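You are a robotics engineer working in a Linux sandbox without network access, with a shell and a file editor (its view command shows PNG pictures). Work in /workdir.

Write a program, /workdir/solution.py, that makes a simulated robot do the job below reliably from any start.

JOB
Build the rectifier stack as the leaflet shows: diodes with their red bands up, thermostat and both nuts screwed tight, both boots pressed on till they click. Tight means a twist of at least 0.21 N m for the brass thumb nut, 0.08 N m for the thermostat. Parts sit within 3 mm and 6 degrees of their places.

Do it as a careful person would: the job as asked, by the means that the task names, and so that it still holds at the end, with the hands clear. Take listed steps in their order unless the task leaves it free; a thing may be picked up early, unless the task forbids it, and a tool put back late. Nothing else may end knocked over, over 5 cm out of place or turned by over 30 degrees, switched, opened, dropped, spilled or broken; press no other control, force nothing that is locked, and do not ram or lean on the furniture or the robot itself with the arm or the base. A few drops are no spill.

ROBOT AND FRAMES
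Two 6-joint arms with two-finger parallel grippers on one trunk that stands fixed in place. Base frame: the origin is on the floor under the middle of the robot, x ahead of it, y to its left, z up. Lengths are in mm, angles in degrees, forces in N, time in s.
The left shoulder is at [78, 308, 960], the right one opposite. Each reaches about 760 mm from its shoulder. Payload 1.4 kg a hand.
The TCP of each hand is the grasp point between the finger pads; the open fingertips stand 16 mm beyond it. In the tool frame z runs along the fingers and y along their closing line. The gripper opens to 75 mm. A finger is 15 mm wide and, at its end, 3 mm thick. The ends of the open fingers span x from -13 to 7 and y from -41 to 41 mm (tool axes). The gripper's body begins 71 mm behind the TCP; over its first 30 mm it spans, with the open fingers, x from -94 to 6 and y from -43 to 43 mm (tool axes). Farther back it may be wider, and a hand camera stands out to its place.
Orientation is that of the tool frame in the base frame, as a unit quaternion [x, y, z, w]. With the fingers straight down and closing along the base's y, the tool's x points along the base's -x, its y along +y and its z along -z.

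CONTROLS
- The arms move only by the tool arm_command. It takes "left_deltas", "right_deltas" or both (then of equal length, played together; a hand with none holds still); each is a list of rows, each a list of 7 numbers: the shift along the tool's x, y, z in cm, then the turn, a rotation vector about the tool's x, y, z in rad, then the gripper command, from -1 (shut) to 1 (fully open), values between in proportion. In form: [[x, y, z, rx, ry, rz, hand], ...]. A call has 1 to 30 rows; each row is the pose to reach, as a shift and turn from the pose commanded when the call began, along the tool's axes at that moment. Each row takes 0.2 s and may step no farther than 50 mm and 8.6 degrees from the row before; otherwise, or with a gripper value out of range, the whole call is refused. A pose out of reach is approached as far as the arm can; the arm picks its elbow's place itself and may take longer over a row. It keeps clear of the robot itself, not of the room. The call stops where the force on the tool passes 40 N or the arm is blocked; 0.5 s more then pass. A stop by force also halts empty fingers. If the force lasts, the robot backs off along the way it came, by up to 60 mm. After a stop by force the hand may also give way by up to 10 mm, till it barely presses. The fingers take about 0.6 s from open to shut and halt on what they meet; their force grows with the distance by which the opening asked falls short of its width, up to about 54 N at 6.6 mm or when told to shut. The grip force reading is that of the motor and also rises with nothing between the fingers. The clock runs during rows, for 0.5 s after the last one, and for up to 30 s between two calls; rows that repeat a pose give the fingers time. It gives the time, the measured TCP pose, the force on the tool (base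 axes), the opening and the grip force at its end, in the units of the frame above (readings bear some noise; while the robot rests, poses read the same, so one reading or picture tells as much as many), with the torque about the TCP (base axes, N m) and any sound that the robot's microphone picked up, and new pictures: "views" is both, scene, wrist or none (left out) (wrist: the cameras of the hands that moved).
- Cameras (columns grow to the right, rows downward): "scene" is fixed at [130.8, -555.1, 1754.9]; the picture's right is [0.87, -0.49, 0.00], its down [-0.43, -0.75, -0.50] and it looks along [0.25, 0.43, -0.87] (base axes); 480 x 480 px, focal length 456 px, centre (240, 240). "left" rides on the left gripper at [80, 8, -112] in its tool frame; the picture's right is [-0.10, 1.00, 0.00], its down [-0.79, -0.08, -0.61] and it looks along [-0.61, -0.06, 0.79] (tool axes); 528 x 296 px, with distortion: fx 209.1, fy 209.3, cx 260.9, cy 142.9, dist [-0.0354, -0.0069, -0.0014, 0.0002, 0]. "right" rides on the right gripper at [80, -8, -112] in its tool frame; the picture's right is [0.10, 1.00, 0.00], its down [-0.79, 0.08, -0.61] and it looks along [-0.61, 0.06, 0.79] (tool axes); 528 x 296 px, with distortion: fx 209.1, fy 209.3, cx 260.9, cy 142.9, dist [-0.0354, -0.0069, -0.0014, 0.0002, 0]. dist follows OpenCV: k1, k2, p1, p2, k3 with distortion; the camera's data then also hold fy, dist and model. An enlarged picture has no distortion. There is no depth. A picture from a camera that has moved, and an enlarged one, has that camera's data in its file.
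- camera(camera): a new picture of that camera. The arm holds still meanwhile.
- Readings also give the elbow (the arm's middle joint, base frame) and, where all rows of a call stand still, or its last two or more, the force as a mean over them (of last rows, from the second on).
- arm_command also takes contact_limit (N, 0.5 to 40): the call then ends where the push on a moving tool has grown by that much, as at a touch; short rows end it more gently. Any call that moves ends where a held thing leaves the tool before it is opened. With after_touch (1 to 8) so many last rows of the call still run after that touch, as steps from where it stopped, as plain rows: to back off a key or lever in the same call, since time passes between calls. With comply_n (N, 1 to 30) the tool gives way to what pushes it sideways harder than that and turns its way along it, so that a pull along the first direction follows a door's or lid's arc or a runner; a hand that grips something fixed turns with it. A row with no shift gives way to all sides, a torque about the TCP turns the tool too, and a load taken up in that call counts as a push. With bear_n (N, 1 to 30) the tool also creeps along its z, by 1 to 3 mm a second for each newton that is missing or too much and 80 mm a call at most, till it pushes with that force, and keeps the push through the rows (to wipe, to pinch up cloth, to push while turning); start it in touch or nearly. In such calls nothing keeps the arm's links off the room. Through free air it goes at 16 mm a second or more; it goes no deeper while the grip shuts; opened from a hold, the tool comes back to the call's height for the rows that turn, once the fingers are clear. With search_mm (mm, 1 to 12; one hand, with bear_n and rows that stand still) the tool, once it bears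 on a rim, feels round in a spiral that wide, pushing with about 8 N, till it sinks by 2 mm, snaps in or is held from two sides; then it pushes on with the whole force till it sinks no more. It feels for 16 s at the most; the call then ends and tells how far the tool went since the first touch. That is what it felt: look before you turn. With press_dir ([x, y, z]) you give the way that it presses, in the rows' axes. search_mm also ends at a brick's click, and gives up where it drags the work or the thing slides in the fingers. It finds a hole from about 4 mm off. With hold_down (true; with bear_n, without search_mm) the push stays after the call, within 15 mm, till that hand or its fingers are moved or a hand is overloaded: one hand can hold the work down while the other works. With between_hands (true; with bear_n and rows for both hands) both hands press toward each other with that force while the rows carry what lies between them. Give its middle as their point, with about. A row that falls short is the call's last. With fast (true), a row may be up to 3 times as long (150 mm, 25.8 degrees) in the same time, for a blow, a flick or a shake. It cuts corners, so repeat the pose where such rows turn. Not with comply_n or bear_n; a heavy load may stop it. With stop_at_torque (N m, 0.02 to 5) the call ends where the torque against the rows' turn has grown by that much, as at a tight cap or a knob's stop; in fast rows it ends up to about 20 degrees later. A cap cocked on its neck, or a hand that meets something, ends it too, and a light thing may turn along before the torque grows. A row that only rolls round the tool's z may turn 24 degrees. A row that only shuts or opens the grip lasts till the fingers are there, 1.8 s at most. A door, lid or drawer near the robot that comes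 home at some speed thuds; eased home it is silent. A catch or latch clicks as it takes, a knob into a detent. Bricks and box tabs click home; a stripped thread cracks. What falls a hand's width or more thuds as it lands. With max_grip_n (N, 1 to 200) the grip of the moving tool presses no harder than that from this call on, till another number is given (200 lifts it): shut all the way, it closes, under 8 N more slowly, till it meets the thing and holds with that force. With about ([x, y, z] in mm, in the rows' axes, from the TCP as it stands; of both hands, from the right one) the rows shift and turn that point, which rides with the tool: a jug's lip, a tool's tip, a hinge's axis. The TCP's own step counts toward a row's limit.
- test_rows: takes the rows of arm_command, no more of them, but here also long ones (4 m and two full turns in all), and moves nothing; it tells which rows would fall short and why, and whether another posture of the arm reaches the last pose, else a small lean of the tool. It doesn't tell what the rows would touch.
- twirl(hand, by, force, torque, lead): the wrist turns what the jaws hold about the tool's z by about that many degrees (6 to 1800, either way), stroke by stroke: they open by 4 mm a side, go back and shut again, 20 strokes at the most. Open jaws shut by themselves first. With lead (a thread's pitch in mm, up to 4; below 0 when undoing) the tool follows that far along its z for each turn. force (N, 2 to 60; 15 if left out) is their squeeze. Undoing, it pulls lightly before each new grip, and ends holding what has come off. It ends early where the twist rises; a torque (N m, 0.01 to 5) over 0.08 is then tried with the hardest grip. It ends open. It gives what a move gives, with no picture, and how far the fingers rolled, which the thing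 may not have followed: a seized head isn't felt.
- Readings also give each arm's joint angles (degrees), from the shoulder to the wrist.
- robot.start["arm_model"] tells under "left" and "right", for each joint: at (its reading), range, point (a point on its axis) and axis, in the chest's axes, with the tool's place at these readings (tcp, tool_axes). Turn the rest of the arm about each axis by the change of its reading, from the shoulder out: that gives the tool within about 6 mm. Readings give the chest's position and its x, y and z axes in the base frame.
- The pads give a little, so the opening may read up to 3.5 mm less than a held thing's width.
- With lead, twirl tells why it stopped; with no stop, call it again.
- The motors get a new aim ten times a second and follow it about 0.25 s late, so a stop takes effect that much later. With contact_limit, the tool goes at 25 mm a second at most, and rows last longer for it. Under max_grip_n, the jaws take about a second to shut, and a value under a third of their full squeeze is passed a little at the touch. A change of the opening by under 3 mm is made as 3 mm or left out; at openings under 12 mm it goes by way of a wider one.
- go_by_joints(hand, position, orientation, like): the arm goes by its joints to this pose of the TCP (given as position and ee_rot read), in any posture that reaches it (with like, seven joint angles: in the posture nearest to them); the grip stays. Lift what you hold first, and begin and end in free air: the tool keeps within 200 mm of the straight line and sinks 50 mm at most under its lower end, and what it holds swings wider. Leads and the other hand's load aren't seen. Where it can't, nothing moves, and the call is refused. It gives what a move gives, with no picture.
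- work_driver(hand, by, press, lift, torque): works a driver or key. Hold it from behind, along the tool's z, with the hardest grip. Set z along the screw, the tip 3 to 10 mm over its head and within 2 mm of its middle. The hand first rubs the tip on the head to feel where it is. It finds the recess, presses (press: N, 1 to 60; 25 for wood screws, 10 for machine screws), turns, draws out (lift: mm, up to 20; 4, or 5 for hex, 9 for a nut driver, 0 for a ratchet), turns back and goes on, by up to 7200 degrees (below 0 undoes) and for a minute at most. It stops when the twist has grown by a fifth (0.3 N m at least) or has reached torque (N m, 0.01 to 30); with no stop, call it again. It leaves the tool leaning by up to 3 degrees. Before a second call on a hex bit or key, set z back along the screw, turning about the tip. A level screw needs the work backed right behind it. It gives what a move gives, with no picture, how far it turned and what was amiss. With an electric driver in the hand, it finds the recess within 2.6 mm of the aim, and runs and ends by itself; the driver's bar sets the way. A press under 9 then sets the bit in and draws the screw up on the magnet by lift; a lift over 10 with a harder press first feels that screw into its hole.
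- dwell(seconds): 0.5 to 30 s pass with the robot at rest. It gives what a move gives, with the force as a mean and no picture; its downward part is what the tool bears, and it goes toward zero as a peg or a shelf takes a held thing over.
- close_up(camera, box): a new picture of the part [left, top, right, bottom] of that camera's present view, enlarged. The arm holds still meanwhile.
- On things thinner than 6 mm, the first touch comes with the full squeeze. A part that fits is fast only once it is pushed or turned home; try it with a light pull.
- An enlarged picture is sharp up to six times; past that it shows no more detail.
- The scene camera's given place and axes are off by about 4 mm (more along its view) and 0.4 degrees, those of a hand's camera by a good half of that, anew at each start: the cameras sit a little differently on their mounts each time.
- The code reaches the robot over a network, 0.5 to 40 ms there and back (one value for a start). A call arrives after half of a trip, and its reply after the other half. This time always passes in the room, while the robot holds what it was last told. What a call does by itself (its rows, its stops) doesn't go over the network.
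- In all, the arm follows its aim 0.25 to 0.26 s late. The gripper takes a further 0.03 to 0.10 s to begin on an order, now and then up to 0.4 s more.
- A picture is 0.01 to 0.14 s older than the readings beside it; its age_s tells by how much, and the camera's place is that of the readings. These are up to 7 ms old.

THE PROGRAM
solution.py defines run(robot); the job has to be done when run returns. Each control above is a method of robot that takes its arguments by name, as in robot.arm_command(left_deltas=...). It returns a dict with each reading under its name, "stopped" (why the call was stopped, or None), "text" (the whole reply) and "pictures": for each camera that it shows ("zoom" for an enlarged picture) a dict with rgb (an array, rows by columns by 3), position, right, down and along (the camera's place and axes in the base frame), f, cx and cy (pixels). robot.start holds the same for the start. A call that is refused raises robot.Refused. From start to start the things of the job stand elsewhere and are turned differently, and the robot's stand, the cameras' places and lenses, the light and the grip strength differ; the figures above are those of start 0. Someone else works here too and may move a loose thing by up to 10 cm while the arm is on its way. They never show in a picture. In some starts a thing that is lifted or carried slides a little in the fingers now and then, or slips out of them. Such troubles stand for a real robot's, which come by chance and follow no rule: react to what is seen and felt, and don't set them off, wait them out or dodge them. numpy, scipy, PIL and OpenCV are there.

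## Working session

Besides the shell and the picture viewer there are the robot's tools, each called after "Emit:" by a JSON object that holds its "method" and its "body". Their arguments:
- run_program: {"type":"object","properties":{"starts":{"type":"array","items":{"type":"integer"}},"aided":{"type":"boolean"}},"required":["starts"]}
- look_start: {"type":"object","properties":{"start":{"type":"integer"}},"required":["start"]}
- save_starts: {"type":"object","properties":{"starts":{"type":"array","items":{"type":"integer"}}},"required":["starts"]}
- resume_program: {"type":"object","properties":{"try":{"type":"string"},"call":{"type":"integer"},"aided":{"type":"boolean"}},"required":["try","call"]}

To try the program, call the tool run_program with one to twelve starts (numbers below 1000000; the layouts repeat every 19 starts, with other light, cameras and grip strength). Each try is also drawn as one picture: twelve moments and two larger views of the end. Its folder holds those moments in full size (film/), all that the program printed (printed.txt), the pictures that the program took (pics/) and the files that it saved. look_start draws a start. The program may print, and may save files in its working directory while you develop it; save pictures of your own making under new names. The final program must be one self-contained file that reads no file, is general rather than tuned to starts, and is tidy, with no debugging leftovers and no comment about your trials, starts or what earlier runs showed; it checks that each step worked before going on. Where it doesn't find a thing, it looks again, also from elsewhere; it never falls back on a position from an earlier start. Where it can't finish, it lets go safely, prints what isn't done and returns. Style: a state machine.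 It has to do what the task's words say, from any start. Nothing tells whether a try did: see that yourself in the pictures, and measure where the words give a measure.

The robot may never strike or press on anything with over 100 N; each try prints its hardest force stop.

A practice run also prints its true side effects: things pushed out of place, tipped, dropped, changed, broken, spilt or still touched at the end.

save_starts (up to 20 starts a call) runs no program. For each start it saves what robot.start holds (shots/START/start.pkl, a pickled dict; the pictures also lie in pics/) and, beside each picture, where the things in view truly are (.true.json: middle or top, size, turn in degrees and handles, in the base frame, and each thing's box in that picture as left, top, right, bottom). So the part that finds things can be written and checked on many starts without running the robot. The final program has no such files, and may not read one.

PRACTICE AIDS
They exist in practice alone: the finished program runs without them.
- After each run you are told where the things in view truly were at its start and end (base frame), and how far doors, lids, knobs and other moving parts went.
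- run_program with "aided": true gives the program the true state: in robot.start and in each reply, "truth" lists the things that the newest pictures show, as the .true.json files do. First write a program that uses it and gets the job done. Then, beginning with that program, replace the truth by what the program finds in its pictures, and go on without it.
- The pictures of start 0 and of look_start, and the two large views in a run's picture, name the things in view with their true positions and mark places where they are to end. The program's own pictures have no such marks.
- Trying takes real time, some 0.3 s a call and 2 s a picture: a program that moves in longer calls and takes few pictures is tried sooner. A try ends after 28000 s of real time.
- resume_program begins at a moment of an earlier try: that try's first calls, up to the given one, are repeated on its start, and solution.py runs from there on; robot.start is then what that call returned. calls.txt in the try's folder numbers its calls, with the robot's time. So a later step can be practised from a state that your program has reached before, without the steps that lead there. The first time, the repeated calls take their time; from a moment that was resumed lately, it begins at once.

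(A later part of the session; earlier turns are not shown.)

```bash
cd /workdir; wc -l dev/*.py
```

```text
   185 dev/arm.py
   207 dev/arm_overhead.py
    35 dev/c1.py
    37 dev/c2.py
    14 dev/c3.py
    36 dev/c4.py
    27 dev/calviews.py
    30 dev/data.py
    45 dev/dimfit.py
    18 dev/dv.py
    12 dev/e1.py
    32 dev/e2.py
    23 dev/e3.py
    35 dev/e4.py
    42 dev/e5.py
    16 dev/e6.py
     9 dev/ed.py
    13 dev/exp.py
    45 dev/exp_lib.py
    22 dev/fake.py
   329 dev/find.py
   340 dev/fit.py
   214 dev/hand.py
   901 dev/job.py
   613 dev/job_v1.py
   712 dev/job_v2.py
   775 dev/job_v3.py
   799 dev/job_v4.py
   155 dev/kin.py
    19 dev/kin0.py
   123 dev/kin_old.py
    15 dev/leans.py
     7 dev/lg.py
    11 dev/logp.py
    18 dev/m1.py
    11 dev/mkscene.py
    14 dev/mkstate.py
    12 dev/moved.py
    25 dev/off.py
   178 dev/parts.py
    12 dev/parts0.py
   713 dev/plan.py
    10 dev/q.py
    12 dev/rests.py
    14 dev/rl.py
    20 dev/screws.py
    13 dev/sheet.py
    16 dev/t1.py
    38 dev/t2.py
     5 dev/t3.py
     6 dev/t4.py
    36 dev/t5.py
    25 dev/t6.py
     9 dev/t_base.py
    20 dev/t_body.py
    14 dev/t_body2.py
    14 dev/t_body3.py
    19 dev/t_body4.py
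    68 dev/t_dims.py
    19 dev/t_find.py
    37 dev/t_fric.py
    22 dev/t_fuse.py
    19 dev/t_hand.py
    16 dev/t_kin.py
    17 dev/t_lag.py
    22 dev/t_lay.py
    13 dev/t_m2.py
    13 dev/t_map.py
    21 dev/t_mat.py
    36 dev/t_plan.py
    18 dev/t_rib.py
    25 dev/t_tint.py
    16 dev/taps.py
   121 dev/trace.py
    16 dev/x1.py
    16 dev/x10.py
    19 dev/x11.py
    28 dev/x12.py
    22 dev/x2.py
    14 dev/x3.py
    19 dev/x4.py
    15 dev/x5.py
    49 dev/x6.py
    42 dev/x7.py
    24 dev/x8.py
    17 dev/x9.py
   113 dev/xlib.py
  8027 total
```

```bash
cd /workdir/dev; sed -n 1,330p job.py
```

```text
# ----------------------------------------------------------- the state machine

MATES = {DIODE: LOCATOR, BLUE_BOOT: LOWER_BAR, RED_BOOT: UPPER_BAR}
SLEEVE_TOP = PLATE_Z + 36
BASE_CORNERS = np.r_[grid((-120, 120), (-70, 70), 0), grid((-120, 120), (-70, 70), PLATE_Z),
                     grid((-STUD_X, STUD_X), (0,), STUD_TOP)]
STUD_GRIP = round_grip(4, (PLATE_Z + 27, 8))
LOOSE_RISE = {THERMOSTAT: 3, NUT: 9, BLUE_BOOT: 4, RED_BOOT: 4}
GENTLE_N, FIRM_N, HARDEST_N = 7, 30, 200
SCREW_GRIP_N = {THERMOSTAT: 40, NUT: HARDEST_N}
TIGHT_NM = {THERMOSTAT: 0.16, NUT: 0.31}
NUT_PITCH, NUT_TRAVEL = 1.25, 7.8


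class State(Enum):
    FIND_BASE = auto()
    CALIBRATE = auto()
    SURVEY = auto()
    SITE_BASE = auto()
    TOW = auto()
    CHOOSE_PART = auto()
    PLAN = auto()
    INSPECT = auto()
    SEARCH = auto()
    RAKE = auto()
    GRASP = auto()
    DRAG = auto()
    CARRY = auto()
    SET_DOWN = auto()
    ALIGN = auto()
    INSERT = auto()
    LOWER = auto()
    VERIFY = auto()
    SCREW = auto()
    PRESS = auto()
    PUT_BACK = auto()
    RECOVER = auto()
    FINISH = auto()
    DONE = auto()


def turned(T, centre, degrees):
    return twist(T, np.r_[0, 0, 0, 0, 0, np.radians(degrees)], centre)


def yaw_between(A, B):
    return np.degrees(rotvec(B[:3, :3] @ A[:3, :3].T)[2])


def ledges(kind, place):
    """The heights above its place at which a part can be caught on its way down."""
    return [entry_rise(kind, place)] + ([SLEEVE_TOP - place[2, 3]] if kind.radius is None else [])


def hanging(goal, ledge):
    """Poses in which a round part hangs askew on the tip of what it goes over."""
    return [goal @ pose(rot_z(k * np.pi / 4) @ rot_x(np.radians(tilt)), (0, 0, ledge - tilt / 11))
            for tilt in (22, 44) for k in range(8)]


def rise_of(kind, T, goal):
    """How far above its goal a part is: a long one at its higher end."""
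    return apply(inv(goal) @ T, grid((0,) if kind.radius else (-STUD_X, STUD_X), (0,), 0))[:, 2].max()


class Job:
    """The state machine: each state is the method of its name, which gives the next state."""

    def __init__(self, robot):
        self.robot = robot
        self.arms = [Arm(robot, hand) for hand in SIDE]
        self.scene = Scene()
        self.rng = np.random.default_rng(1)
        self.steps = list(STEPS)
        self.tries = Counter()
        self.views, self.sweeps = [], 0
        self.sited, self.pull, self.tow_way = False, None, []
        self.part = self.move = self.gripped = self.seated = self.trouble = None
        self.banned, self.ledges = [], []
        self.just_seen = self.laid = self.fastened = self.base_lost = self.map_stale = False
        self.rise = self.seems = 0.0

    def run(self, state=State.FIND_BASE):
        while state is not State.DONE:
            state = self.step(state)

    def step(self, state):
        try:
            return getattr(self, state.name.lower())()
        except (Trouble, self.robot.Refused, ValueError) as trouble:
            self.trouble = str(trouble)
            return State.DONE if state is State.FINISH else State.RECOVER

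    def again(self, what, limit):
        """Count a try at something within the step at hand; False once there have been too many."""
        self.tries[what] += 1
        return self.tries[what] <= limit

    @property
    def arm(self):
        return self.move.arm

    @property
    def place(self):
        return self.steps[0][1]

    @property
    def goal(self):
        return self.scene.base.T @ self.place

    def approach_rise(self):
        """The height above its place to which the part is carried: more for a long one, which may sag."""
        return entry_rise(self.part.kind, self.place) + (14 if self.part.kind.radius else 24)

    # ---- moving

    def travel(self, arm, tool):
        for other in self.arms:
            if other is not arm and apart(other.aim, polar_pose(other.hand, 72, 260, 1000))[0] > 30:
                self.park(other)
        self.follow_route(arm, tool)

    def follow_route(self, arm, tool):
        arm.anchor()
        stopped = arm.run(self.scene.route(arm, tool, None if arm.hold is None else self.part))
        if stopped:
            raise Trouble(stopped)
        arm.anchor()
        arm.settle()

    def park(self, arm):
        tool = polar_pose(arm.hand, 72, 260, 1000)
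        if arm.tool[2, 3] < 930 and self.scene.things:
            self.follow_route(arm, tool)
        else:
            arm.swing(tool)
        arm.adrift = True

    def let_go(self, arm, opening, height=HOVER):
        arm.grip(opening)
        arm.hold = None
        arm.rise(height)
        arm.anchor()

    # ---- looking

    def sweep(self):
        """Views of the whole table, each time from somewhat other places."""
        views, by = [], (0, 11, -7)[self.sweeps % 3]
        self.sweeps += 1
        for arm in self.arms:
            self.park(arm)
        for arm in self.arms:
            arm.opening = 0
            for tool in ([polar_pose(arm.hand, a + by, 250, 1000) for a in (50, 20, -10, -40)]
                         + [polar_pose(arm.hand, a + by, 425, 960, 7) for a in (-44, -22, 0, 22, 44)]):
                arm.swing(tool)
                views.append(arm.picture(grow=4))
            self.park(arm)
        return views

    def look_at(self, arm, part):
        """Fit a part near where it is taken to lie; True if it shows there."""
        view, others, kind = arm.picture(part.corners, margin=16), self.scene.others(part), part.kind
        fit = Fit(part.T, -1)
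        for shift, reach in ((3, 30), (9, 70)):
            tilt = 5 if part.lying else 0.7 * shift if kind is WASHER else 1
            sigma = (shift, shift, 1.5, tilt, tilt, 10) if kind.radius else (shift, shift, 0.7 * shift, 2, 2, 0.6 * shift)
            wider = max((locate_part([view], kind, turned(part.T, part.middle, a), sigma, part.middle, others, reach, bred=2)
                         for a in ((0, 30, -30, 180) if part.lying else (0,))), key=lambda f: f.merit)
            fit = wider if wider.merit > fit.merit + 0.06 else fit
            if fit.merit > 0.65:
                break
        doubtful = fit.merit < (0.48 if kind.tints else 0.53 if kind is COOLER else 0.65)
        if fit.merit < 0.3 or doubtful and fit.merit * colour_score([view], part.look, settled(kind, fit.T), others) < 0.176:
            return False
        part.T, self.seems = rested(kind, fit.T, view.eye)
        return True

    def find(self, views, kinds, low, high):
        """Add to the scene the missing parts of these kinds that show between two corners, on the table or on the stack."""
        scene = self.scene
        corners = scene.base.corners[:, :2]
        areas = [(low, high, TABLE_Z)]
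        if self.sited and (low < corners.max(0)).all() and (corners.min(0) < high).all():
            areas += [(corners.min(0), corners.max(0), floor) for floor in scene.floors()]
        lenience = Counter({self.steps[0][0]: 0.05 * max(self.tries['survey'] - 1, 0)})
        wanted = {kind: kind.count - len(scene.of(kind)) for kind in kinds}
        scene.things += find_things(views, wanted, scene.things, areas, scene.on_mat, lenience)
        scene.add_washer_rest()

    def look_in_hand(self, view):
        """Fit the held part in the tool's frame; True if it shows between the fingers."""
        arm, kind = self.arm, self.part.kind
        seen = copy.copy(view)
        seen.T = inv(arm.model.fingers)
        fit = Fit(arm.hold)
        for sigma, enough in (((1.5, 1, 1.5, 2, 3, 2), 0.78), ((4, 1.5, 4, 3, 8, 2), 0.55), ((7, 2, 7, 10, 16, 3), 0)):
            wider = locate_part([seen], kind, arm.hold, sigma, np.array([0, 0, 10.0]), reach=14, tries=2, bred=3)
            fit = wider if wider.merit > fit.merit + 0.06 else fit
            if fit.merit > enough:
                break
        if fit.merit > 0.3:
            arm.hold = fit.T
        self.part.T = view.T @ arm.model.fingers @ arm.hold
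        return fit.merit > 0.3

    def look_at_base(self, views, focus):
        """The base's pose as these views show it, most exact at a point of it. The scene's base follows."""
        scene, base, shape = self.scene, self.scene.base, Shape().add(BASE.shape)
        hiding = any(arm.hold is not None for arm in self.arms) and self.part.kind.radius is None
        bars = [thing for thing in scene.of(LOWER_BAR) + scene.of(UPPER_BAR) if thing.built and hiding]
        for bar in bars:
            shape.add(bar.kind.shape, *bar.place[:3, 3])
        pivot, others = apply(base.T, focus), scene.others(base, *bars)
        fit = locate(views, shape, base.T, (2.5, 2.5, 2, 0.4, 0.4, 0.8), pivot, others, 10)
        if fit.merit < 0.7:
            wider = locate(views, shape, base.T, (6, 6, 2, 0.4, 0.4, 2), pivot, others, 24, (0, -2, 2), bred=3)
            fit = wider if wider.merit > fit.merit + 0.04 else fit
        if fit.merit < 0.5:
            loose = [(thing.kind.shape, thing.T) for thing in scene.loose]
            wide = locate(views, shape, base.T, (30, 30, 2, 0.4, 0.4, 10), pivot, loose, 90, (0, -4, 4, -9, 9, -15, 15))
            fit = wide if wide.merit > fit.merit and wide.count > 70 else fit
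        self.base_lost = fit.merit < 0.3
        if self.base_lost:
            raise Trouble('the lower heat sink is not where it was')
        self.scene.move_base(levelled(fit.T, focus))
        return fit.T

    def look_at_place(self, arm, points):
        """A close view of some points at the place in work, and the pose that this place has in it."""
        scene, place = self.scene, self.place
        wide, close = arm.picture(), arm.picture(points, margin=8)
        focus = apply(inv(scene.base.T), points.mean(0))
        frame = self.look_at_base([wide, close], focus)
        if self.part.kind in MATES:
            mate = scene.of(MATES[self.part.kind])[0]
            fit = refine([close, wide], mate.kind.shape, frame @ mate.place, (0.8, 0.8, 0.5, 0.3, 0.3, 0.4),
                         apply(frame, focus), scene.others(mate))
            frame = fit.T @ inv(mate.place) if fit.share > 0.4 else frame
        return close, frame @ place

    # ---- states: getting to know the table

    def find_base(self):
        self.views = self.sweep()
        T = find_base(self.views)
        if T is None:
            return State.FIND_BASE if self.again('find base', 2) else self.give_up('the lower heat sink was not found')
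        self.scene.things = [Thing(BASE, T)]
        return State.CALIBRATE

    def calibrate(self):
        calibration = Calibration({arm.hand: arm.model for arm in self.arms}, self.scene.base.T)
        for arm in self.arms:
            options, good = base_view_poses(arm, calibration.base, self.rng), 0
            for _ in range(min(len(options), 14)):
                tool, _ = options.pop(int(np.argmax([calibration.gain(arm.hand, T, noise) for T, noise in options])))
                arm.swing(tool)
                doubt, top = calibration.doubt(arm.hand, arm.read()), calibration.top()
                view = arm.picture(apply(calibration.base, BASE_CORNERS), margin=10 + 2 * doubt[:3].max(), grow=4)
                reach = np.clip(2.5 * min(doubt[:3].max(), 25) * view.f / np.linalg.norm(view.eye - top), 6, 80)
                fit = locate([view], BASE.shape, calibration.base, np.minimum(2 * doubt, np.repeat([40, 8], 3)), top,
                             reach=reach, turns=(0,) if doubt[5] < 1 else (-6, -3, 0, 3, 6))
                self.views.append(view)
                if fit.share > 0.6:
                    calibration.add(arm.hand, view, fit)
                    good += 1
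                if good == 9:
                    break
            if good < 4:
                self.park(arm)
                return State.FIND_BASE if self.again('find base', 2) else self.give_up('the cameras could not be calibrated')
            self.measure_fingers(arm)
            self.park(arm)
        self.scene.base.T = calibration.base
        for view in self.views:
            view.T, view.colours = view.arm.model.camera(view.read), {}
        for arm in self.arms:
            arm.balance = white_balance([view for view in self.views if view.arm is arm], calibration.base)
        return State.SURVEY

    def measure_fingers(self, arm):
        """Where the fingertips are in the camera's frame."""
        arm.swing(polar_pose(arm.hand, 0, 300, 940, -10))
        shapes = {}
        for opening in (70, 20):
            gap = arm.grip(opening)
            view = arm.picture(apply(arm.tool, [(6, -45, 16), (6, 45, 16), (6, 0, -15)]))
            view.T, view.blocked[:] = arm.model.mount, False
            shapes[view] = finger_shape(gap)
        fit = locate(list(shapes), shapes, np.eye(4), (3, 3, 3, 0.2, 0.2, 0.2), np.array([6, 0, 10.0]), reach=24)
        if fit.share > 0.35:
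            arm.model.fingers = inv(arm.model.mount) @ fit.T @ pose(None, (-0.9, 0, 2.3))

    def survey(self):
        scene = self.scene
        views, self.views = self.views or self.sweep(), []
        earlier = scene.loose
        scene.things = [thing for thing in scene.things if thing not in earlier]
        if self.sweeps > 1:
            try:
                self.look_at_base(best_views(views, apply(scene.base.T, BASE_CORNERS), (), 3), (0, 0, PLATE_Z))
            except Trouble:
                T = find_base(views)
                if T is None:
                    raise
                scene.move_base(T)
        self.base_lost = self.map_stale = False
        scene.outline_mat(views)
        self.find(views, LOOSE_KINDS, MAP_LOW, MAP_HIGH)
        for thing in earlier:
            alike = scene.of(thing.kind)
            if len(alike) < thing.kind.count and all(apart(thing.T, other.T)[0] > 20 for other in alike):
                scene.things.append(thing)
        scene.map_mat(views)
        self.part = None
        return State.SITE_BASE

    # ---- states: bringing the base within easy reach

    def site_base(self):
        if not self.sited and self.again('site', 12):
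            self.pull, self.tow_way, in_the_way = plan_tow(self.scene, self.arms)
            if in_the_way:
                self.part, self.banned = in_the_way[0], []
                return State.PLAN
            if self.pull:
```

```bash
cd /workdir/dev; sed -n 330,640p job.py
```

```text
            if self.pull:
                return State.TOW
        if not self.sited:
            self.sited, self.tow_way = True, []
            self.steps += [(BAR_REST, T) for T in self.scene.rest_places.values() if T is not None]
            self.tries.clear()
        return State.CHOOSE_PART

    def tow(self):
        scene, (side, shift), self.part = self.scene, self.pull, None
        stud = np.array([side * STUD_X, 0, 0])
        tools = shifted((spins(NUT)[:, None] @ STUD_GRIP.poses).reshape(-1, 4, 4), apply(scene.base.T, stud))
        after = copy.copy(scene)
        after.things = [thing for thing in scene.things if thing.kind is not BASE]
        after.things.append(Thing(BASE, towed(scene.base.T, side, shift)[-1]))
        costs = [scene.hand_cost(arm, tools, STUD_GRIP.opening, [], 50)
                 + after.hand_cost(arm, shifted(tools, shift), STUD_GRIP.opening, [], 50) for arm in self.arms]
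        k, g = np.unravel_index(np.argmin(costs), np.shape(costs))
        if not np.isfinite(costs[k][g]):
            self.tries['site'] = 99
            return State.SITE_BASE
        arm, tool = self.arms[k], tools[g]
        arm.opening = STUD_GRIP.opening
        self.travel(arm, shifted(tool, 50 * UP))
        before = apply(scene.base.T, stud)
        error = apply(self.look_at_base([arm.picture()], stud + STUD_TOP * UP), stud) - before
        if np.linalg.norm(error) > 15:
            return State.SURVEY
        tool = shifted(tool, error)
        if arm.line(tool, 10):
            raise Trouble('the hand met something on its way to a stud')
        if abs(arm.grip(0, max_grip_n=FIRM_N) - STUD_GRIP.width) < 3:
            arm.line(shifted(tool, shift + 6 * unit(shift)), 8)
            arm.line(shifted(arm.aim, -4 * unit(shift)), 4)
            scene.move_base(towed(scene.base.T, side, (arm.tool[:3, 3] - tool[:3, 3]) * (1, 1, 0))[-1])
        self.let_go(arm, STUD_GRIP.opening, 50)
        self.travel(arm, self.overview(arm, apply(scene.base.T, [0, 0, 0])))
        self.look_at_base([arm.picture()], stud + PLATE_Z * UP)
        return State.SITE_BASE

    def overview(self, arm, point):
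        """A high tool pose from which the camera sees the table round a point."""
        away = (point - arm_base(arm.hand))[:2]
        azimuth = np.degrees(np.arctan2(away[1], away[0])) * arm.side
        return polar_pose(arm.hand, np.clip(azimuth, -55, 70), np.clip(np.linalg.norm(away) - 20, 240, 450), 930, 0)

    # ---- states: fetching a part

    def choose_part(self):
        if not self.steps:
            return State.FINISH
        kind = self.steps[0][0]
        if kind is BAR_REST:
            return State.PUT_BACK
        for thing in self.scene.of(kind):
            if thing.built and thing.place is self.place:
                self.part, self.laid, self.fastened, self.rise = thing, True, False, 0.0
                return State.SCREW
        options = [thing for thing in self.scene.loose if thing.kind is kind]
        options.sort(key=lambda thing: apart(thing.T, self.goal)[0])
        if not options:
            return State.SURVEY if self.again('survey', 4) else self.give_up('no %s was found' % kind.name)
        self.part, self.banned = options[self.tries['no way'] % len(options)], []
        rest_unknown = self.part.on_rib and not self.scene.rests_under(self.part)
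        return State.SEARCH if rest_unknown and self.again('rest', 1) else State.PLAN

    def plan(self):
        scene, part = self.scene, self.part
        if part.kind is BAR_REST:
            return State.PUT_BACK
        if not self.again('plan', 24 if self.sited else 40):
            return self.give_up('the %s could not be brought to its place' % part.kind.name)
        if self.sited:
            stir = max(self.tries['plan'] - 5, 0)
            carrying = partial(plan_move, goal=self.goal, lift=self.approach_rise(), banned=self.banned, stir=stir)
        else:
            carrying = partial(plan_move, goal=None, keep_clear=[Thing(BASE, T) for T in self.tow_way], banned=self.banned)
        planners = [carrying, plan_pinch, plan_rake]
        first = min(len(self.banned) // 2, 2) if min(reaches(part.middle)) > 600 and not part.on_rib else 0
        for planner, elbow in product(planners[first:] + planners[:first], (EASY_ELBOW, STRETCHED_ELBOW)):
            for arm in self.arms:
                arm.model.least_elbow = elbow
            move = planner(scene, self.arms, part)
            if move:
                self.move = move
                return State.INSPECT
        if not self.sited:
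            self.tries['site'] = 99
            return State.SITE_BASE
        if not self.again('no way', 3):
            return self.give_up('no grasp was found for the %s' % part.kind.name)
        others = [thing for thing in scene.of(part.kind) if not thing.built]
        return State.CHOOSE_PART if self.tries['no way'] % len(others) else State.SURVEY

    def inspect(self):
        """Go over the part, and set the grasp by a close look."""
        arm, move, part = self.arm, self.move, self.part
        arm.opening = move.grip.opening
        hover, then = arm.over(move.tool, HOVER), State.RAKE if move.purpose == 'rake' else State.GRASP
        blind = DECK.hides((hover @ arm.model.mount)[:3, 3], part.corners).any()
        seen, self.just_seen = self.just_seen and (blind or max(np.divide(apart(arm.tool, hover), (40, 20))) < 1), False
        if not seen:
            arm.opening = FULL_GAP if blind else arm.opening
            self.travel(arm, plan_look(self.scene, arm, part) if blind else hover)
            before = Thing(part.kind, part.T)
            if not self.look_at(arm, part):
                self.banned.append(move.tool)
                return State.SEARCH
            if part.kind.radius and not (part.lying and move.grip.carries):
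                tool = shifted(move.tool, part.middle - before.middle)
            else:
                tool = part.T @ inv(before.T) @ move.tool
            distance, angle = apart(tool, move.tool)
            if distance > 12 or angle > 25 or np.isinf(self.scene.hand_cost(arm, tool[None], move.grip.opening, [part], 25)[0]):
                self.just_seen = True
                return State.PLAN
            move.tool = tool
        if seen or blind:
            arm.opening = move.grip.opening
            self.travel(arm, arm.over(move.tool, HOVER))
        return then

    def search(self):
        """Look round the place where the part was last, from three sides."""
        arm, part, scene = self.arm, self.part, self.scene
        if not self.again('search', 14):
            return self.give_up('the %s could not be made out' % part.kind.name)
        views, middle = [arm.picture()], part.middle
        azimuth = np.degrees(np.arctan2(*(middle - arm_base(arm.hand))[1::-1])) * arm.side
        radius = reach(arm.hand, middle)
        arm.opening = 0
        for by in (-14, 14):
            self.travel(arm, polar_pose(arm.hand, np.clip(azimuth + by, -55, 70), np.clip(radius - 110, 240, 450), 930, 7))
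            views.append(arm.picture(grow=4))
        scene.things.remove(part)
        known = list(scene.things)
        self.find(views, [part.kind], middle[:2] - 170, middle[:2] + 170)
        found = [thing for thing in scene.of(part.kind) if thing not in known]
        if not found:
            self.part = None
            return State.SURVEY
        self.part = min(found, key=lambda thing: np.linalg.norm(thing.middle - middle))
        if np.linalg.norm(self.part.middle - middle) > 10:
            self.banned = []
        return State.PLAN if self.sited else State.SITE_BASE

    def rake(self):
        """Draw the part nearer under a fingertip, which the wrist bears down."""
        arm, part, tool = self.arm, self.part, shifted(self.move.tool, self.seems * UP)
        shift = (self.move.target[:3, 3] - part.T[:3, 3]) * (1, 1, 0)
        pressing = [arm.model.nodded(shifted(tool, share * shift), 6) for share in np.linspace(0, 1, 5)]
        if not arm.line(tool, 8) and not arm.line(pressing[0], 4):
            arm.run(arm.rows(pressing, 4))
            arm.line(shifted(tool, shift), 4)
            part.T = shifted(part.T, shift)
        return self.drawn(0)

    def grasp(self):
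        """Come down round the part, feeling for what it lies on where the fingertips go that low, and grip it."""
        arm, move, part, tool = self.arm, self.move, self.part, shifted(self.move.tool, self.seems * UP)
        tips = apply(inv(part.T) @ move.tool, PAD_END)[:, 2].min()
        arm.lags, feel = [], abs(tips) < 1 and not part.lying
        for height, step in ((5, 10),) + (((-1.5, 4), (-4, 2.5)) if feel else ((0, 4),)):
            if height > -2:
                arm.note_lag()
            missed = arm.line(arm.toward(shifted(tool, height * UP)), step)
            over = arm.tool[2, 3] - tool[2, 3]
            expected = shifted(tool, np.clip(over, min(height, 0), max(height, 0)) * UP)
            missed = missed or apart(arm.tool, expected)[0] > 4 + max(height, 0) / 2
            if missed or height < 0 and over > height + 2.5 and not part.on_rib:
                break
        if part.kind.radius is None:
            squeezes = [HARDEST_N]
        else:
            squeezes = [GENTLE_N] if move.purpose == 'drag' else [GENTLE_N, FIRM_N] if part.lying else [FIRM_N]
        if missed or not all(self.fits_grip(arm.grip(0, max_grip_n=squeeze)) for squeeze in squeezes):
            self.banned.append(move.tool)
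            self.let_go(arm, move.grip.opening)
            return State.PLAN if len(self.banned) % 2 else State.SEARCH
        arm.hold = self.gripped = shifted(inv(move.tool) @ part.T, -apply(inv(tool), arm.tool[:3, 3]) * (1, 0, 1))
        if move.purpose == 'drag':
            return State.DRAG
        if arm.rise(30, 8) or not self.fits_grip(arm.gap):
            raise Trouble('the %s did not come up' % part.kind.name)
        return State.CARRY

    def fits_grip(self, gap):
        return -5 < gap - self.move.grip.width < 3.5 + self.move.grip.play

    def drag(self):
        arm, move, part = self.arm, self.move, self.part
        shift = (move.target[:3, 3] - part.T[:3, 3]) * (1, 1, 0)
        start, turn = arm.tool, yaw_between(part.T, move.target) if part.kind is BAR_REST else 0
        arm.line(turned(shifted(arm.aim, shift + (start[2, 3] - arm.aim[2, 3] + 0.5) * UP), move.target[:3, 3], turn), 6)
        part.T = shifted(part.T, (arm.tool[:3, 3] - start[:3, 3]) * (1, 1, 0))
        return self.drawn(move.grip.opening)

    def drawn(self, opening):
        """Let go of a part that was slid. Its rest may have come along, so the table is to be mapped anew after this step."""
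        self.map_stale |= self.part.kind in ON_RESTS
        self.let_go(self.arm, opening)
        self.banned = []
        return State.SEARCH

    def carry(self):
        arm, move, part = self.arm, self.move, self.part
        self.look_in_hand(arm.picture(Thing(part.kind, arm.tool @ arm.hold).corners, margin=10))
        if move.purpose != 'build':
            return State.SET_DOWN
        self.ledges, self.rise = ledges(part.kind, self.place), LOOSE_RISE.get(part.kind, 0)
        self.laid = self.fastened = False
        tool, cost = self.best_spin(self.goal, self.approach_rise())
        if np.isinf(cost):
            move.target = None
            return State.SET_DOWN
        self.travel(arm, shifted(tool, self.approach_rise() * UP))
        arm.lags = []
        arm.note_lag()
        self.tries['tap'] = 0
        return State.ALIGN

    def best_spin(self, target, lift, near=None):
        """Of the tool poses that have the held part at a target, the best or the nearest to another, and its cost."""
        arm, part = self.arm, self.part
        any_spin = near is not None and part.kind.radius
        turns = pose(rot(np.radians(np.arange(360))[:, None] * UP)) if any_spin else spins(part.kind)
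        tools = target @ turns @ inv(arm.hold)
        if near is not None:
            tools = min(tools, key=lambda T: apart(T, near)[1])[None]
        opening, balls = self.move.grip.opening, hand_balls(arm.hand, self.move.grip.opening)
        sinks = Thing(part.kind, target).corners[:, 2].min() - (apply_all(tools, balls[:, :3])[..., 2] - balls[:, 3]).min(1)
        raised = shifted(tools, np.outer(np.maximum(sinks, 0) + 1.5, UP))
        costs = self.scene.hand_cost(arm, raised, opening, [part], lift, easy_lean=20, most_askew=0.55)
        return tools[costs.argmin()], costs.min()

    def release_height(self, tool):
        """How far above a tool pose the fingers keep off what is below them."""
        balls = hand_balls(self.arm.hand, self.move.grip.width + 4)
        heights = np.arange(0, 16, 0.5)
        pts = apply(tool, balls[:, :3]) + heights[:, None, None] * UP
        return heights[np.argmax(self.scene.clearance(pts, balls[:, 3], [self.part]).min(1) > -0.3)]

    def free_place(self):
        """The tool pose that has the held part where the move has it go, else at any free place; None if there is none."""
        tool, cost = (None, np.inf) if self.move.target is None else self.best_spin(self.move.target, 30)
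        if np.isinf(cost):
            poses, prices = relay_poses(self.scene, self.part, [Thing(BASE, T) for T in self.tow_way])
            options = [(*self.best_spin(T, 30), price + np.linalg.norm(T[:2, 3] - (400, self.arm.tool[1, 3])) / 100)
                       for T, price in zip(poses, prices)]
            tool, cost, _ = min(options, key=lambda option: option[1] + option[2], default=(None, np.inf, 0))
        return tool if np.isfinite(cost) else None

    def set_down(self):
        """Put the held part on the table. One that has turned far in the fingers is put down as it was picked up."""
        arm, move, part = self.arm, self.move, self.part
        tool = self.free_place()
        as_picked = tool is None
        if as_picked:
            arm.hold = self.gripped
            tool = self.free_place()
        if tool is None:
            raise Trouble('there is no room to put down the %s' % part.kind.name)
        target = tool @ arm.hold
        self.travel(arm, shifted(tool, 30 * UP))
        if not as_picked:
            self.look_in_hand(arm.picture(Thing(part.kind, arm.tool @ arm.hold).corners, margin=10))
            tool = self.best_spin(target, 30, tool)[0]
        tool = shifted(tool, self.release_height(tool) * UP)
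        arm.lags = []
        for height, step in ((5, 10), (-0.7, 2.5)):
            arm.note_lag()
            if arm.line(arm.toward(shifted(tool, height * UP)), step):
                break
        part.T = settled(part.kind, target)
        self.let_go(arm, move.grip.opening)
        self.banned = []
        if self.base_lost:
            return State.SURVEY
        if not self.look_at(arm, part):
            return State.SEARCH
        return State.PLAN if self.sited else State.SITE_BASE

    # ---- states: building it in

    def align(self):
        """Look at the held part and at what it goes on, and work out where the hand has it in its place."""
        arm, part, ledge = self.arm, self.part, self.ledges[0]
        if not self.fits_grip(arm.gap):
            raise Trouble('the %s slipped out' % part.kind.name)
        part.T = arm.tool @ arm.hold
        entry = self.goal[:3, 3] + np.outer((ledge, max(ledge - 25, 0)), UP)
        view, goal = self.look_at_place(arm, np.r_[part.corners, entry])
        self.look_in_hand(view)
        self.seated = self.best_spin(goal, ledge, arm.tool)[0]
        distance, angle = apart(arm.tool, shifted(self.seated, self.height() * UP))
        if (distance > 6 or angle > 4) and self.again('align', 8):
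            self.hover(ledge + 9)
            return State.ALIGN
        return State.INSERT

    def height(self):
        """How far the hand is above where it has the part in its place."""
        return self.arm.tool[2, 3] - self.seated[2, 3]

    def posed(self, height, aside=(0, 0), roll=0.0, yaw=0.0):
        """The tool pose with the held part at a height above its place: beside it, rolled about its length, turned."""
        hold = self.arm.hold
        return self.seated @ hold @ pose(rot_z(np.radians(yaw)) @ rot_x(-np.radians(roll)), (*aside, height)) @ inv(hold)

    def sink(self, tool, step):
        stopped = self.arm.line(self.arm.toward(tool), step)
```

```bash
cd /workdir/dev; sed -n 640,901p job.py
```

```text
        stopped = self.arm.line(self.arm.toward(tool), step)
        if stopped:
            raise Trouble(stopped)

    def hover(self, *place):
        """Take the held part to a pose in free air."""
        tool = self.posed(*place)
        self.sink(tool, 6)
        distance, angle = apart(self.arm.tool, tool)
        if distance > 9 or angle > 4:
            raise Trouble('the %s is caught' % self.part.kind.name)
        self.arm.note_lag()

    def sinks_to(self, height, aside):
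        """Lower the held part; False if the hand stays above or is pushed back, as the part may tip in the fingers."""
        self.sink(self.posed(height, aside), 2)
        return self.height() < height + 2.5 and not (self.arm.force[2] > 8 and self.again('pushed back', 6))

    def wiggle(self, ledge):
        """Work a long part over the sleeves: rolled, so that they meet the low sides of its holes first."""
        arm, k = self.arm, np.arange(60)
        way = max((1, -1), key=lambda way: min(arm.model.slack(self.posed(ledge + 4, roll=11 * way), arm.gap), 15))
        self.hover(ledge + 4, (0, 2.5 * way), 11 * way)
        sway = ramp(k, 59, 50)[:, None] * np.c_[3.5 * np.sin(0.487 * k), way * (5 * np.cos(0.785 * k) - 2), np.sin(0.338 * k)]
        heights, rolls = ledge + np.interp(k, (0, 44, 59), (1.8, -2.6, -7)), 11 * way * ramp(k, 56, 40)
        stopped = arm.run([arm.model.command(arm.toward(self.posed(height, (x, y), roll, yaw)))
                           for height, roll, (x, y, yaw) in zip(heights, rolls, sway)])
        if stopped:
            raise Trouble(stopped)

    def insert(self):
        """Try the part on the next ledge, each time a little elsewhere, till it goes past."""
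        arm, part, ledge = self.arm, self.part, self.ledges[0]
        depths = (5, 9) if part.kind in (COLLAR, WASHER) else (5,)
        sight = unit(SIGHT @ arm.hold[:3, :3] * (1, 1, 0))
        for _ in range(3 if part.kind.radius else 1):
            if not self.again('tap', 15 if part.kind.radius else 3):
                raise Trouble('the %s does not go on' % part.kind.name)
            count = max(self.tries['tap'] - 2, 0) * bool(part.kind.radius)
            aside = np.sqrt(count) * (0.65 * np.cos(2.4 * count) * sight + 0.4 * np.sin(2.4 * count) * np.cross(UP, sight))[:2]
            if part.kind.radius is None and len(self.ledges) == 1:
                self.wiggle(ledge)
                past = self.height() < ledge - 2
            else:
                self.hover(ledge + 3, aside)
                past = all(self.sinks_to(ledge - depth, aside) for depth in depths)
            if past and part.kind.radius is None:
                goal = self.seated @ arm.hold
                self.look_in_hand(arm.picture(Thing(part.kind, arm.tool @ arm.hold).corners, margin=8))
                past = rise_of(part.kind, part.T, goal) < ledge - 2.5
            if past:
                self.ledges.pop(0)
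                self.seated, self.tries['tap'] = self.posed(0, aside), 0
                if not self.ledges:
                    return State.LOWER
                break
        self.hover(self.ledges[0] + 7)
        return State.ALIGN

    def lower(self):
        """Take the part down till it rests or is held up, and let go of it."""
        arm, part = self.arm, self.part
        end = max(self.release_height(self.seated), LOOSE_RISE.get(part.kind, 0) - 0.5)
        start = self.height()
        for height in np.linspace(start, end, int(max(start - end, 0) / 9) + 2)[1:] if start > end else ():
            self.sink(self.posed(height), 4)
            if self.height() > height + 3:
                break
        entry = entry_rise(part.kind, self.place)
        if part.kind.radius and self.height() > max(entry - 10, end + 5) and self.again('held up', 3):
            self.ledges = [entry]
            self.hover(entry + 7)
            return State.ALIGN
        part.T, part.turned, self.laid = self.goal, 0.0, True
        self.let_go(arm, self.move.grip.width + 9, max(entry - self.height(), 30))
        return State.VERIFY

    def look_at_seat(self, arm, height):
        """Fit the part at its place, or up to a height over it; gives the fit, and how far above and beside the place it is."""
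        part, steps = self.part, ledges(self.part.kind, self.place)
        view, goal = self.look_at_place(arm, np.r_[part.corners, part.corners + height * UP])
        search = partial(locate_part, [view], part.kind, others=self.scene.others(part), bred=2)
        fit = search(shifted(goal, self.rise * UP), (0.6, 0.6, 2, 1, 1, 0.4), reach=10)
        level = [shifted(goal, rise * UP) for rise in [0, 6] + steps]
        askew = hanging(goal, steps[0]) if part.kind.radius and height > steps[0] else []
        for guesses, tilt, enough in ((level, 5, 0.6), (askew, 10, 0.45)):
            if guesses and fit.merit < enough:
                wide = max((search(T, (1.5, 1.5, 5, tilt, tilt, 1), reach=30) for T in guesses), key=lambda f: f.merit)
                fit = wide if wide.merit > fit.merit + 0.1 else fit
        return fit, rise_of(part.kind, fit.T, goal), np.linalg.norm((fit.T - goal)[:2, 3])

    def verify(self):
        """See how the part sits at its place, and choose what it still needs."""
        arm, part = self.arm, self.part
        if not self.again('verify', 12):
            return self.give_up('the %s does not sit right' % part.kind.name)
        part.T, part.place, part.built = self.goal, self.place, False
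        least = 0.3 if self.laid and part.kind.radius else 0.5
        look = fit, rise, aside = self.look_at_seat(arm, 10)
        if fit.merit < least + 0.15 or rise > self.rise + 3 or aside > 3.5:
            arm.opening = FULL_GAP
            self.travel(arm, plan_look(self.scene, arm, part))
            second = self.look_at_seat(arm, entry_rise(part.kind, self.place) + 10 if part.kind.radius else 10)
            fit, rise, aside = max(second, look, key=lambda look: look[0].merit * min(look[0].count, 60))
        if fit.merit < least:
            return State.SEARCH
        if rise > LOOSE_RISE.get(part.kind, 0) + 3 or aside > 3.5 or fit.T[2, 2] < 0.96:
            part.T, self.banned = settled(part.kind, fit.T), []
            return State.PLAN
        if self.fastened and rise > 3.5:
            self.fastened, part.turned = False, max(NUT_TRAVEL - rise, 0) * 360 / NUT_PITCH
        part.built, self.rise = True, rise
        if part.kind in LOOSE_RISE and not self.fastened:
            return State.SCREW if part.kind in TIGHT_NM else State.PRESS
        return self.next_step()

    def next_step(self):
        self.steps.pop(0)
        self.tries.clear()
        self.part = None
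        for arm in self.arms:
            arm.shunned = []
        return State.SURVEY if self.map_stale else State.CHOOSE_PART

    def approach(self, arm, tool, grip):
        """Bring an empty hand over a pose at the part in its place; gives that pose as a fresh look has it."""
        if arm is None:
            raise Trouble('no hand gets at the %s' % self.part.kind.name)
        self.move, arm.opening = Move(arm, grip, tool, None, 'fasten', 0), grip.opening
        before = self.goal
        self.travel(arm, shifted(tool, HOVER * UP))
        return shifted(tool, self.look_at_place(arm, self.part.corners)[1][:3, 3] - before[:3, 3])

    def screw(self):
        """Turn the part stroke by stroke till it holds the twist asked for.

        The first nut is only run down at first: tightened alone, it would tilt the stack.
        """
        part, kind = self.part, self.part.kind
        grip, tight = GRIPS[kind][0], TIGHT_NM[kind]
        arm, planned, half = plan_strokes(self.scene, self.arms, part, self.goal, grip.opening)
        centre = self.goal[:3, 3]
        tool = self.approach(arm, planned, grip)
        centre = centre + tool[:3, 3] - planned[:3, 3]

        def turn(first, last, step):
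            angles = np.linspace(first, last, int(abs(last - first) / step) + 2)
            return [arm.model.command(shifted(turned(tool, centre, a), (1 + a / half / 2) * UP)) for a in angles]

        def angle():
            return yaw_between(tool, arm.aim)

        if arm.line(shifted(tool, UP), 8):
            raise Trouble('the hand met something on its way to the %s' % kind.name)
        for_now, stops = any(place is self.place for _, place in self.steps[1:]), 0
        limit = (NUT_TRAVEL - 0.6) * 360 / NUT_PITCH if for_now else part.turned + 3600
        while part.turned < limit - 10 and stops < 40:
            back = [arm.commanded] + turn(angle(), half, 20)
            openings = [grip.width + 9] * (len(back) + 2) + [0, 0]
            arm.play(back + back[-1:] * 4, openings, fast=True, max_grip_n=SCREW_GRIP_N[kind])
            if not self.fits_grip(arm.gap):
                raise Trouble('the fingers missed the %s' % kind.name)
            end = max(half - (limit - part.turned), -half)
            stopped = arm.run(turn(half, end, 8)[1:], stop_at_torque=tight * min(0.7 + 0.08 * stops, 1.1))
            if stopped:
                arm.run(turn(angle(), angle() - 14, 4)[1:])
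            part.turned += half - angle()
            stops += bool(stopped) or abs(arm.torque[2]) > tight
            if stops > 1 and abs(arm.torque[2]) > tight:
                break
        else:
            if not for_now:
                raise Trouble('the %s does not get tight' % kind.name)
        self.fastened, self.rise = True, 0.0
        self.let_go(arm, grip.width + 9, 30)
        return State.VERIFY

    def press(self):
        """Push the part down with the shut fingertips till it clicks."""
        arm, tool = plan_press(self.scene, self.arms, self.part)
        tool = self.approach(arm, tool, FINGERTIP)
        for height in np.arange(3, -14, -2.5):
            stopped = arm.line(shifted(tool, height * UP), 8 if height == 3 else 2.5)
            self.fastened |= arm.heard('snap')
            if stopped or self.fastened or arm.tool[2, 3] - arm.aim[2, 3] > 9:
                break
        self.rise *= not self.fastened
        self.let_go(arm, 0, 45)
        return State.VERIFY

    def put_back(self):
        """See whether a bar's rest still stands where it stood, and slide it back if not."""
        scene = self.scene
        if not scene.of(BAR_REST) and self.again('rest', 2):
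            self.part, self.banned = Thing(BAR_REST, self.place), []
            self.move = Move(self.arms[np.argmin(reaches(self.part.middle))], FINGERTIP, None, None, 'look', 0)
            scene.things.append(self.part)
            return State.SEARCH
        at_home = False
        for rest in scene.of(BAR_REST):
            home = min(self.place @ spins(BAR_REST), key=lambda T: apart(T, rest.T)[1])
            at_home = max(np.divide(apart(rest.T, home), (22, 12))) < 1
            move = not at_home and self.again('put back', 6) and plan_return(scene, self.arms, rest, home, self.banned)
            if move:
                self.part, self.move = rest, move
                return State.INSPECT
            scene.things.remove(rest)
        if not at_home:
            print('Not done: the rest of a bar may be out of its place.')
        return self.next_step()

    # ---- states: trouble, and the end

    def give_up(self, reason):
        self.trouble = reason
        return State.FINISH

    def recover(self):
        """Get the hands free and clear, then find out where the part in work is."""
        if not self.again('recover', 8):
            return State.FINISH
        part = self.part
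        if self.move:
            self.arm.shunned.append(self.arm.tool)
        for arm in self.arms:
            arm.model.least_elbow = EASY_ELBOW
            if arm.hold is not None:
                part.T = arm.tool @ arm.hold
                if self.fits_grip(arm.gap):
                    arm.line(shifted(arm.tool, 30 * UP), 6)
                    if self.move.purpose == 'build' and not self.base_lost and self.again('anew', 1):
                        return State.CARRY
                    self.move.target, self.move.purpose = None, 'relay'
                    return State.SET_DOWN
                arm.hold = None
            if arm.tool[2, 3] < 900:
                self.let_go(arm, self.move.grip.opening if part and self.move else arm.gap + 10, 45)
        if part is None or self.move is None or self.base_lost:
            return State.SURVEY
        at_place = part.kind is self.steps[0][0] and np.linalg.norm(part.T[:2, 3] - self.goal[:2, 3]) < 12
        return State.VERIFY if at_place else State.SEARCH

    def finish(self):
        if self.steps:
            print('Stopped: %s.' % self.trouble)
            print('Not done: ' + ', '.join(dict.fromkeys(kind.name for kind, _ in self.steps)))
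        else:
            print('The rectifier stack is built.')
        if self.move and self.arm.hold is not None:
            self.move.target = None
            self.step(State.SET_DOWN)
        for arm in self.arms:
            if arm.hold is not None:
                height = Thing(self.part.kind, arm.tool @ arm.hold).corners[:, 2].min() - TABLE_Z
                arm.line(shifted(arm.tool, -height * UP), 5, contact_limit=12)
                self.let_go(arm, self.move.grip.opening)
            self.park(arm)
        return State.DONE


def run(robot):
    Job(robot).run()
```

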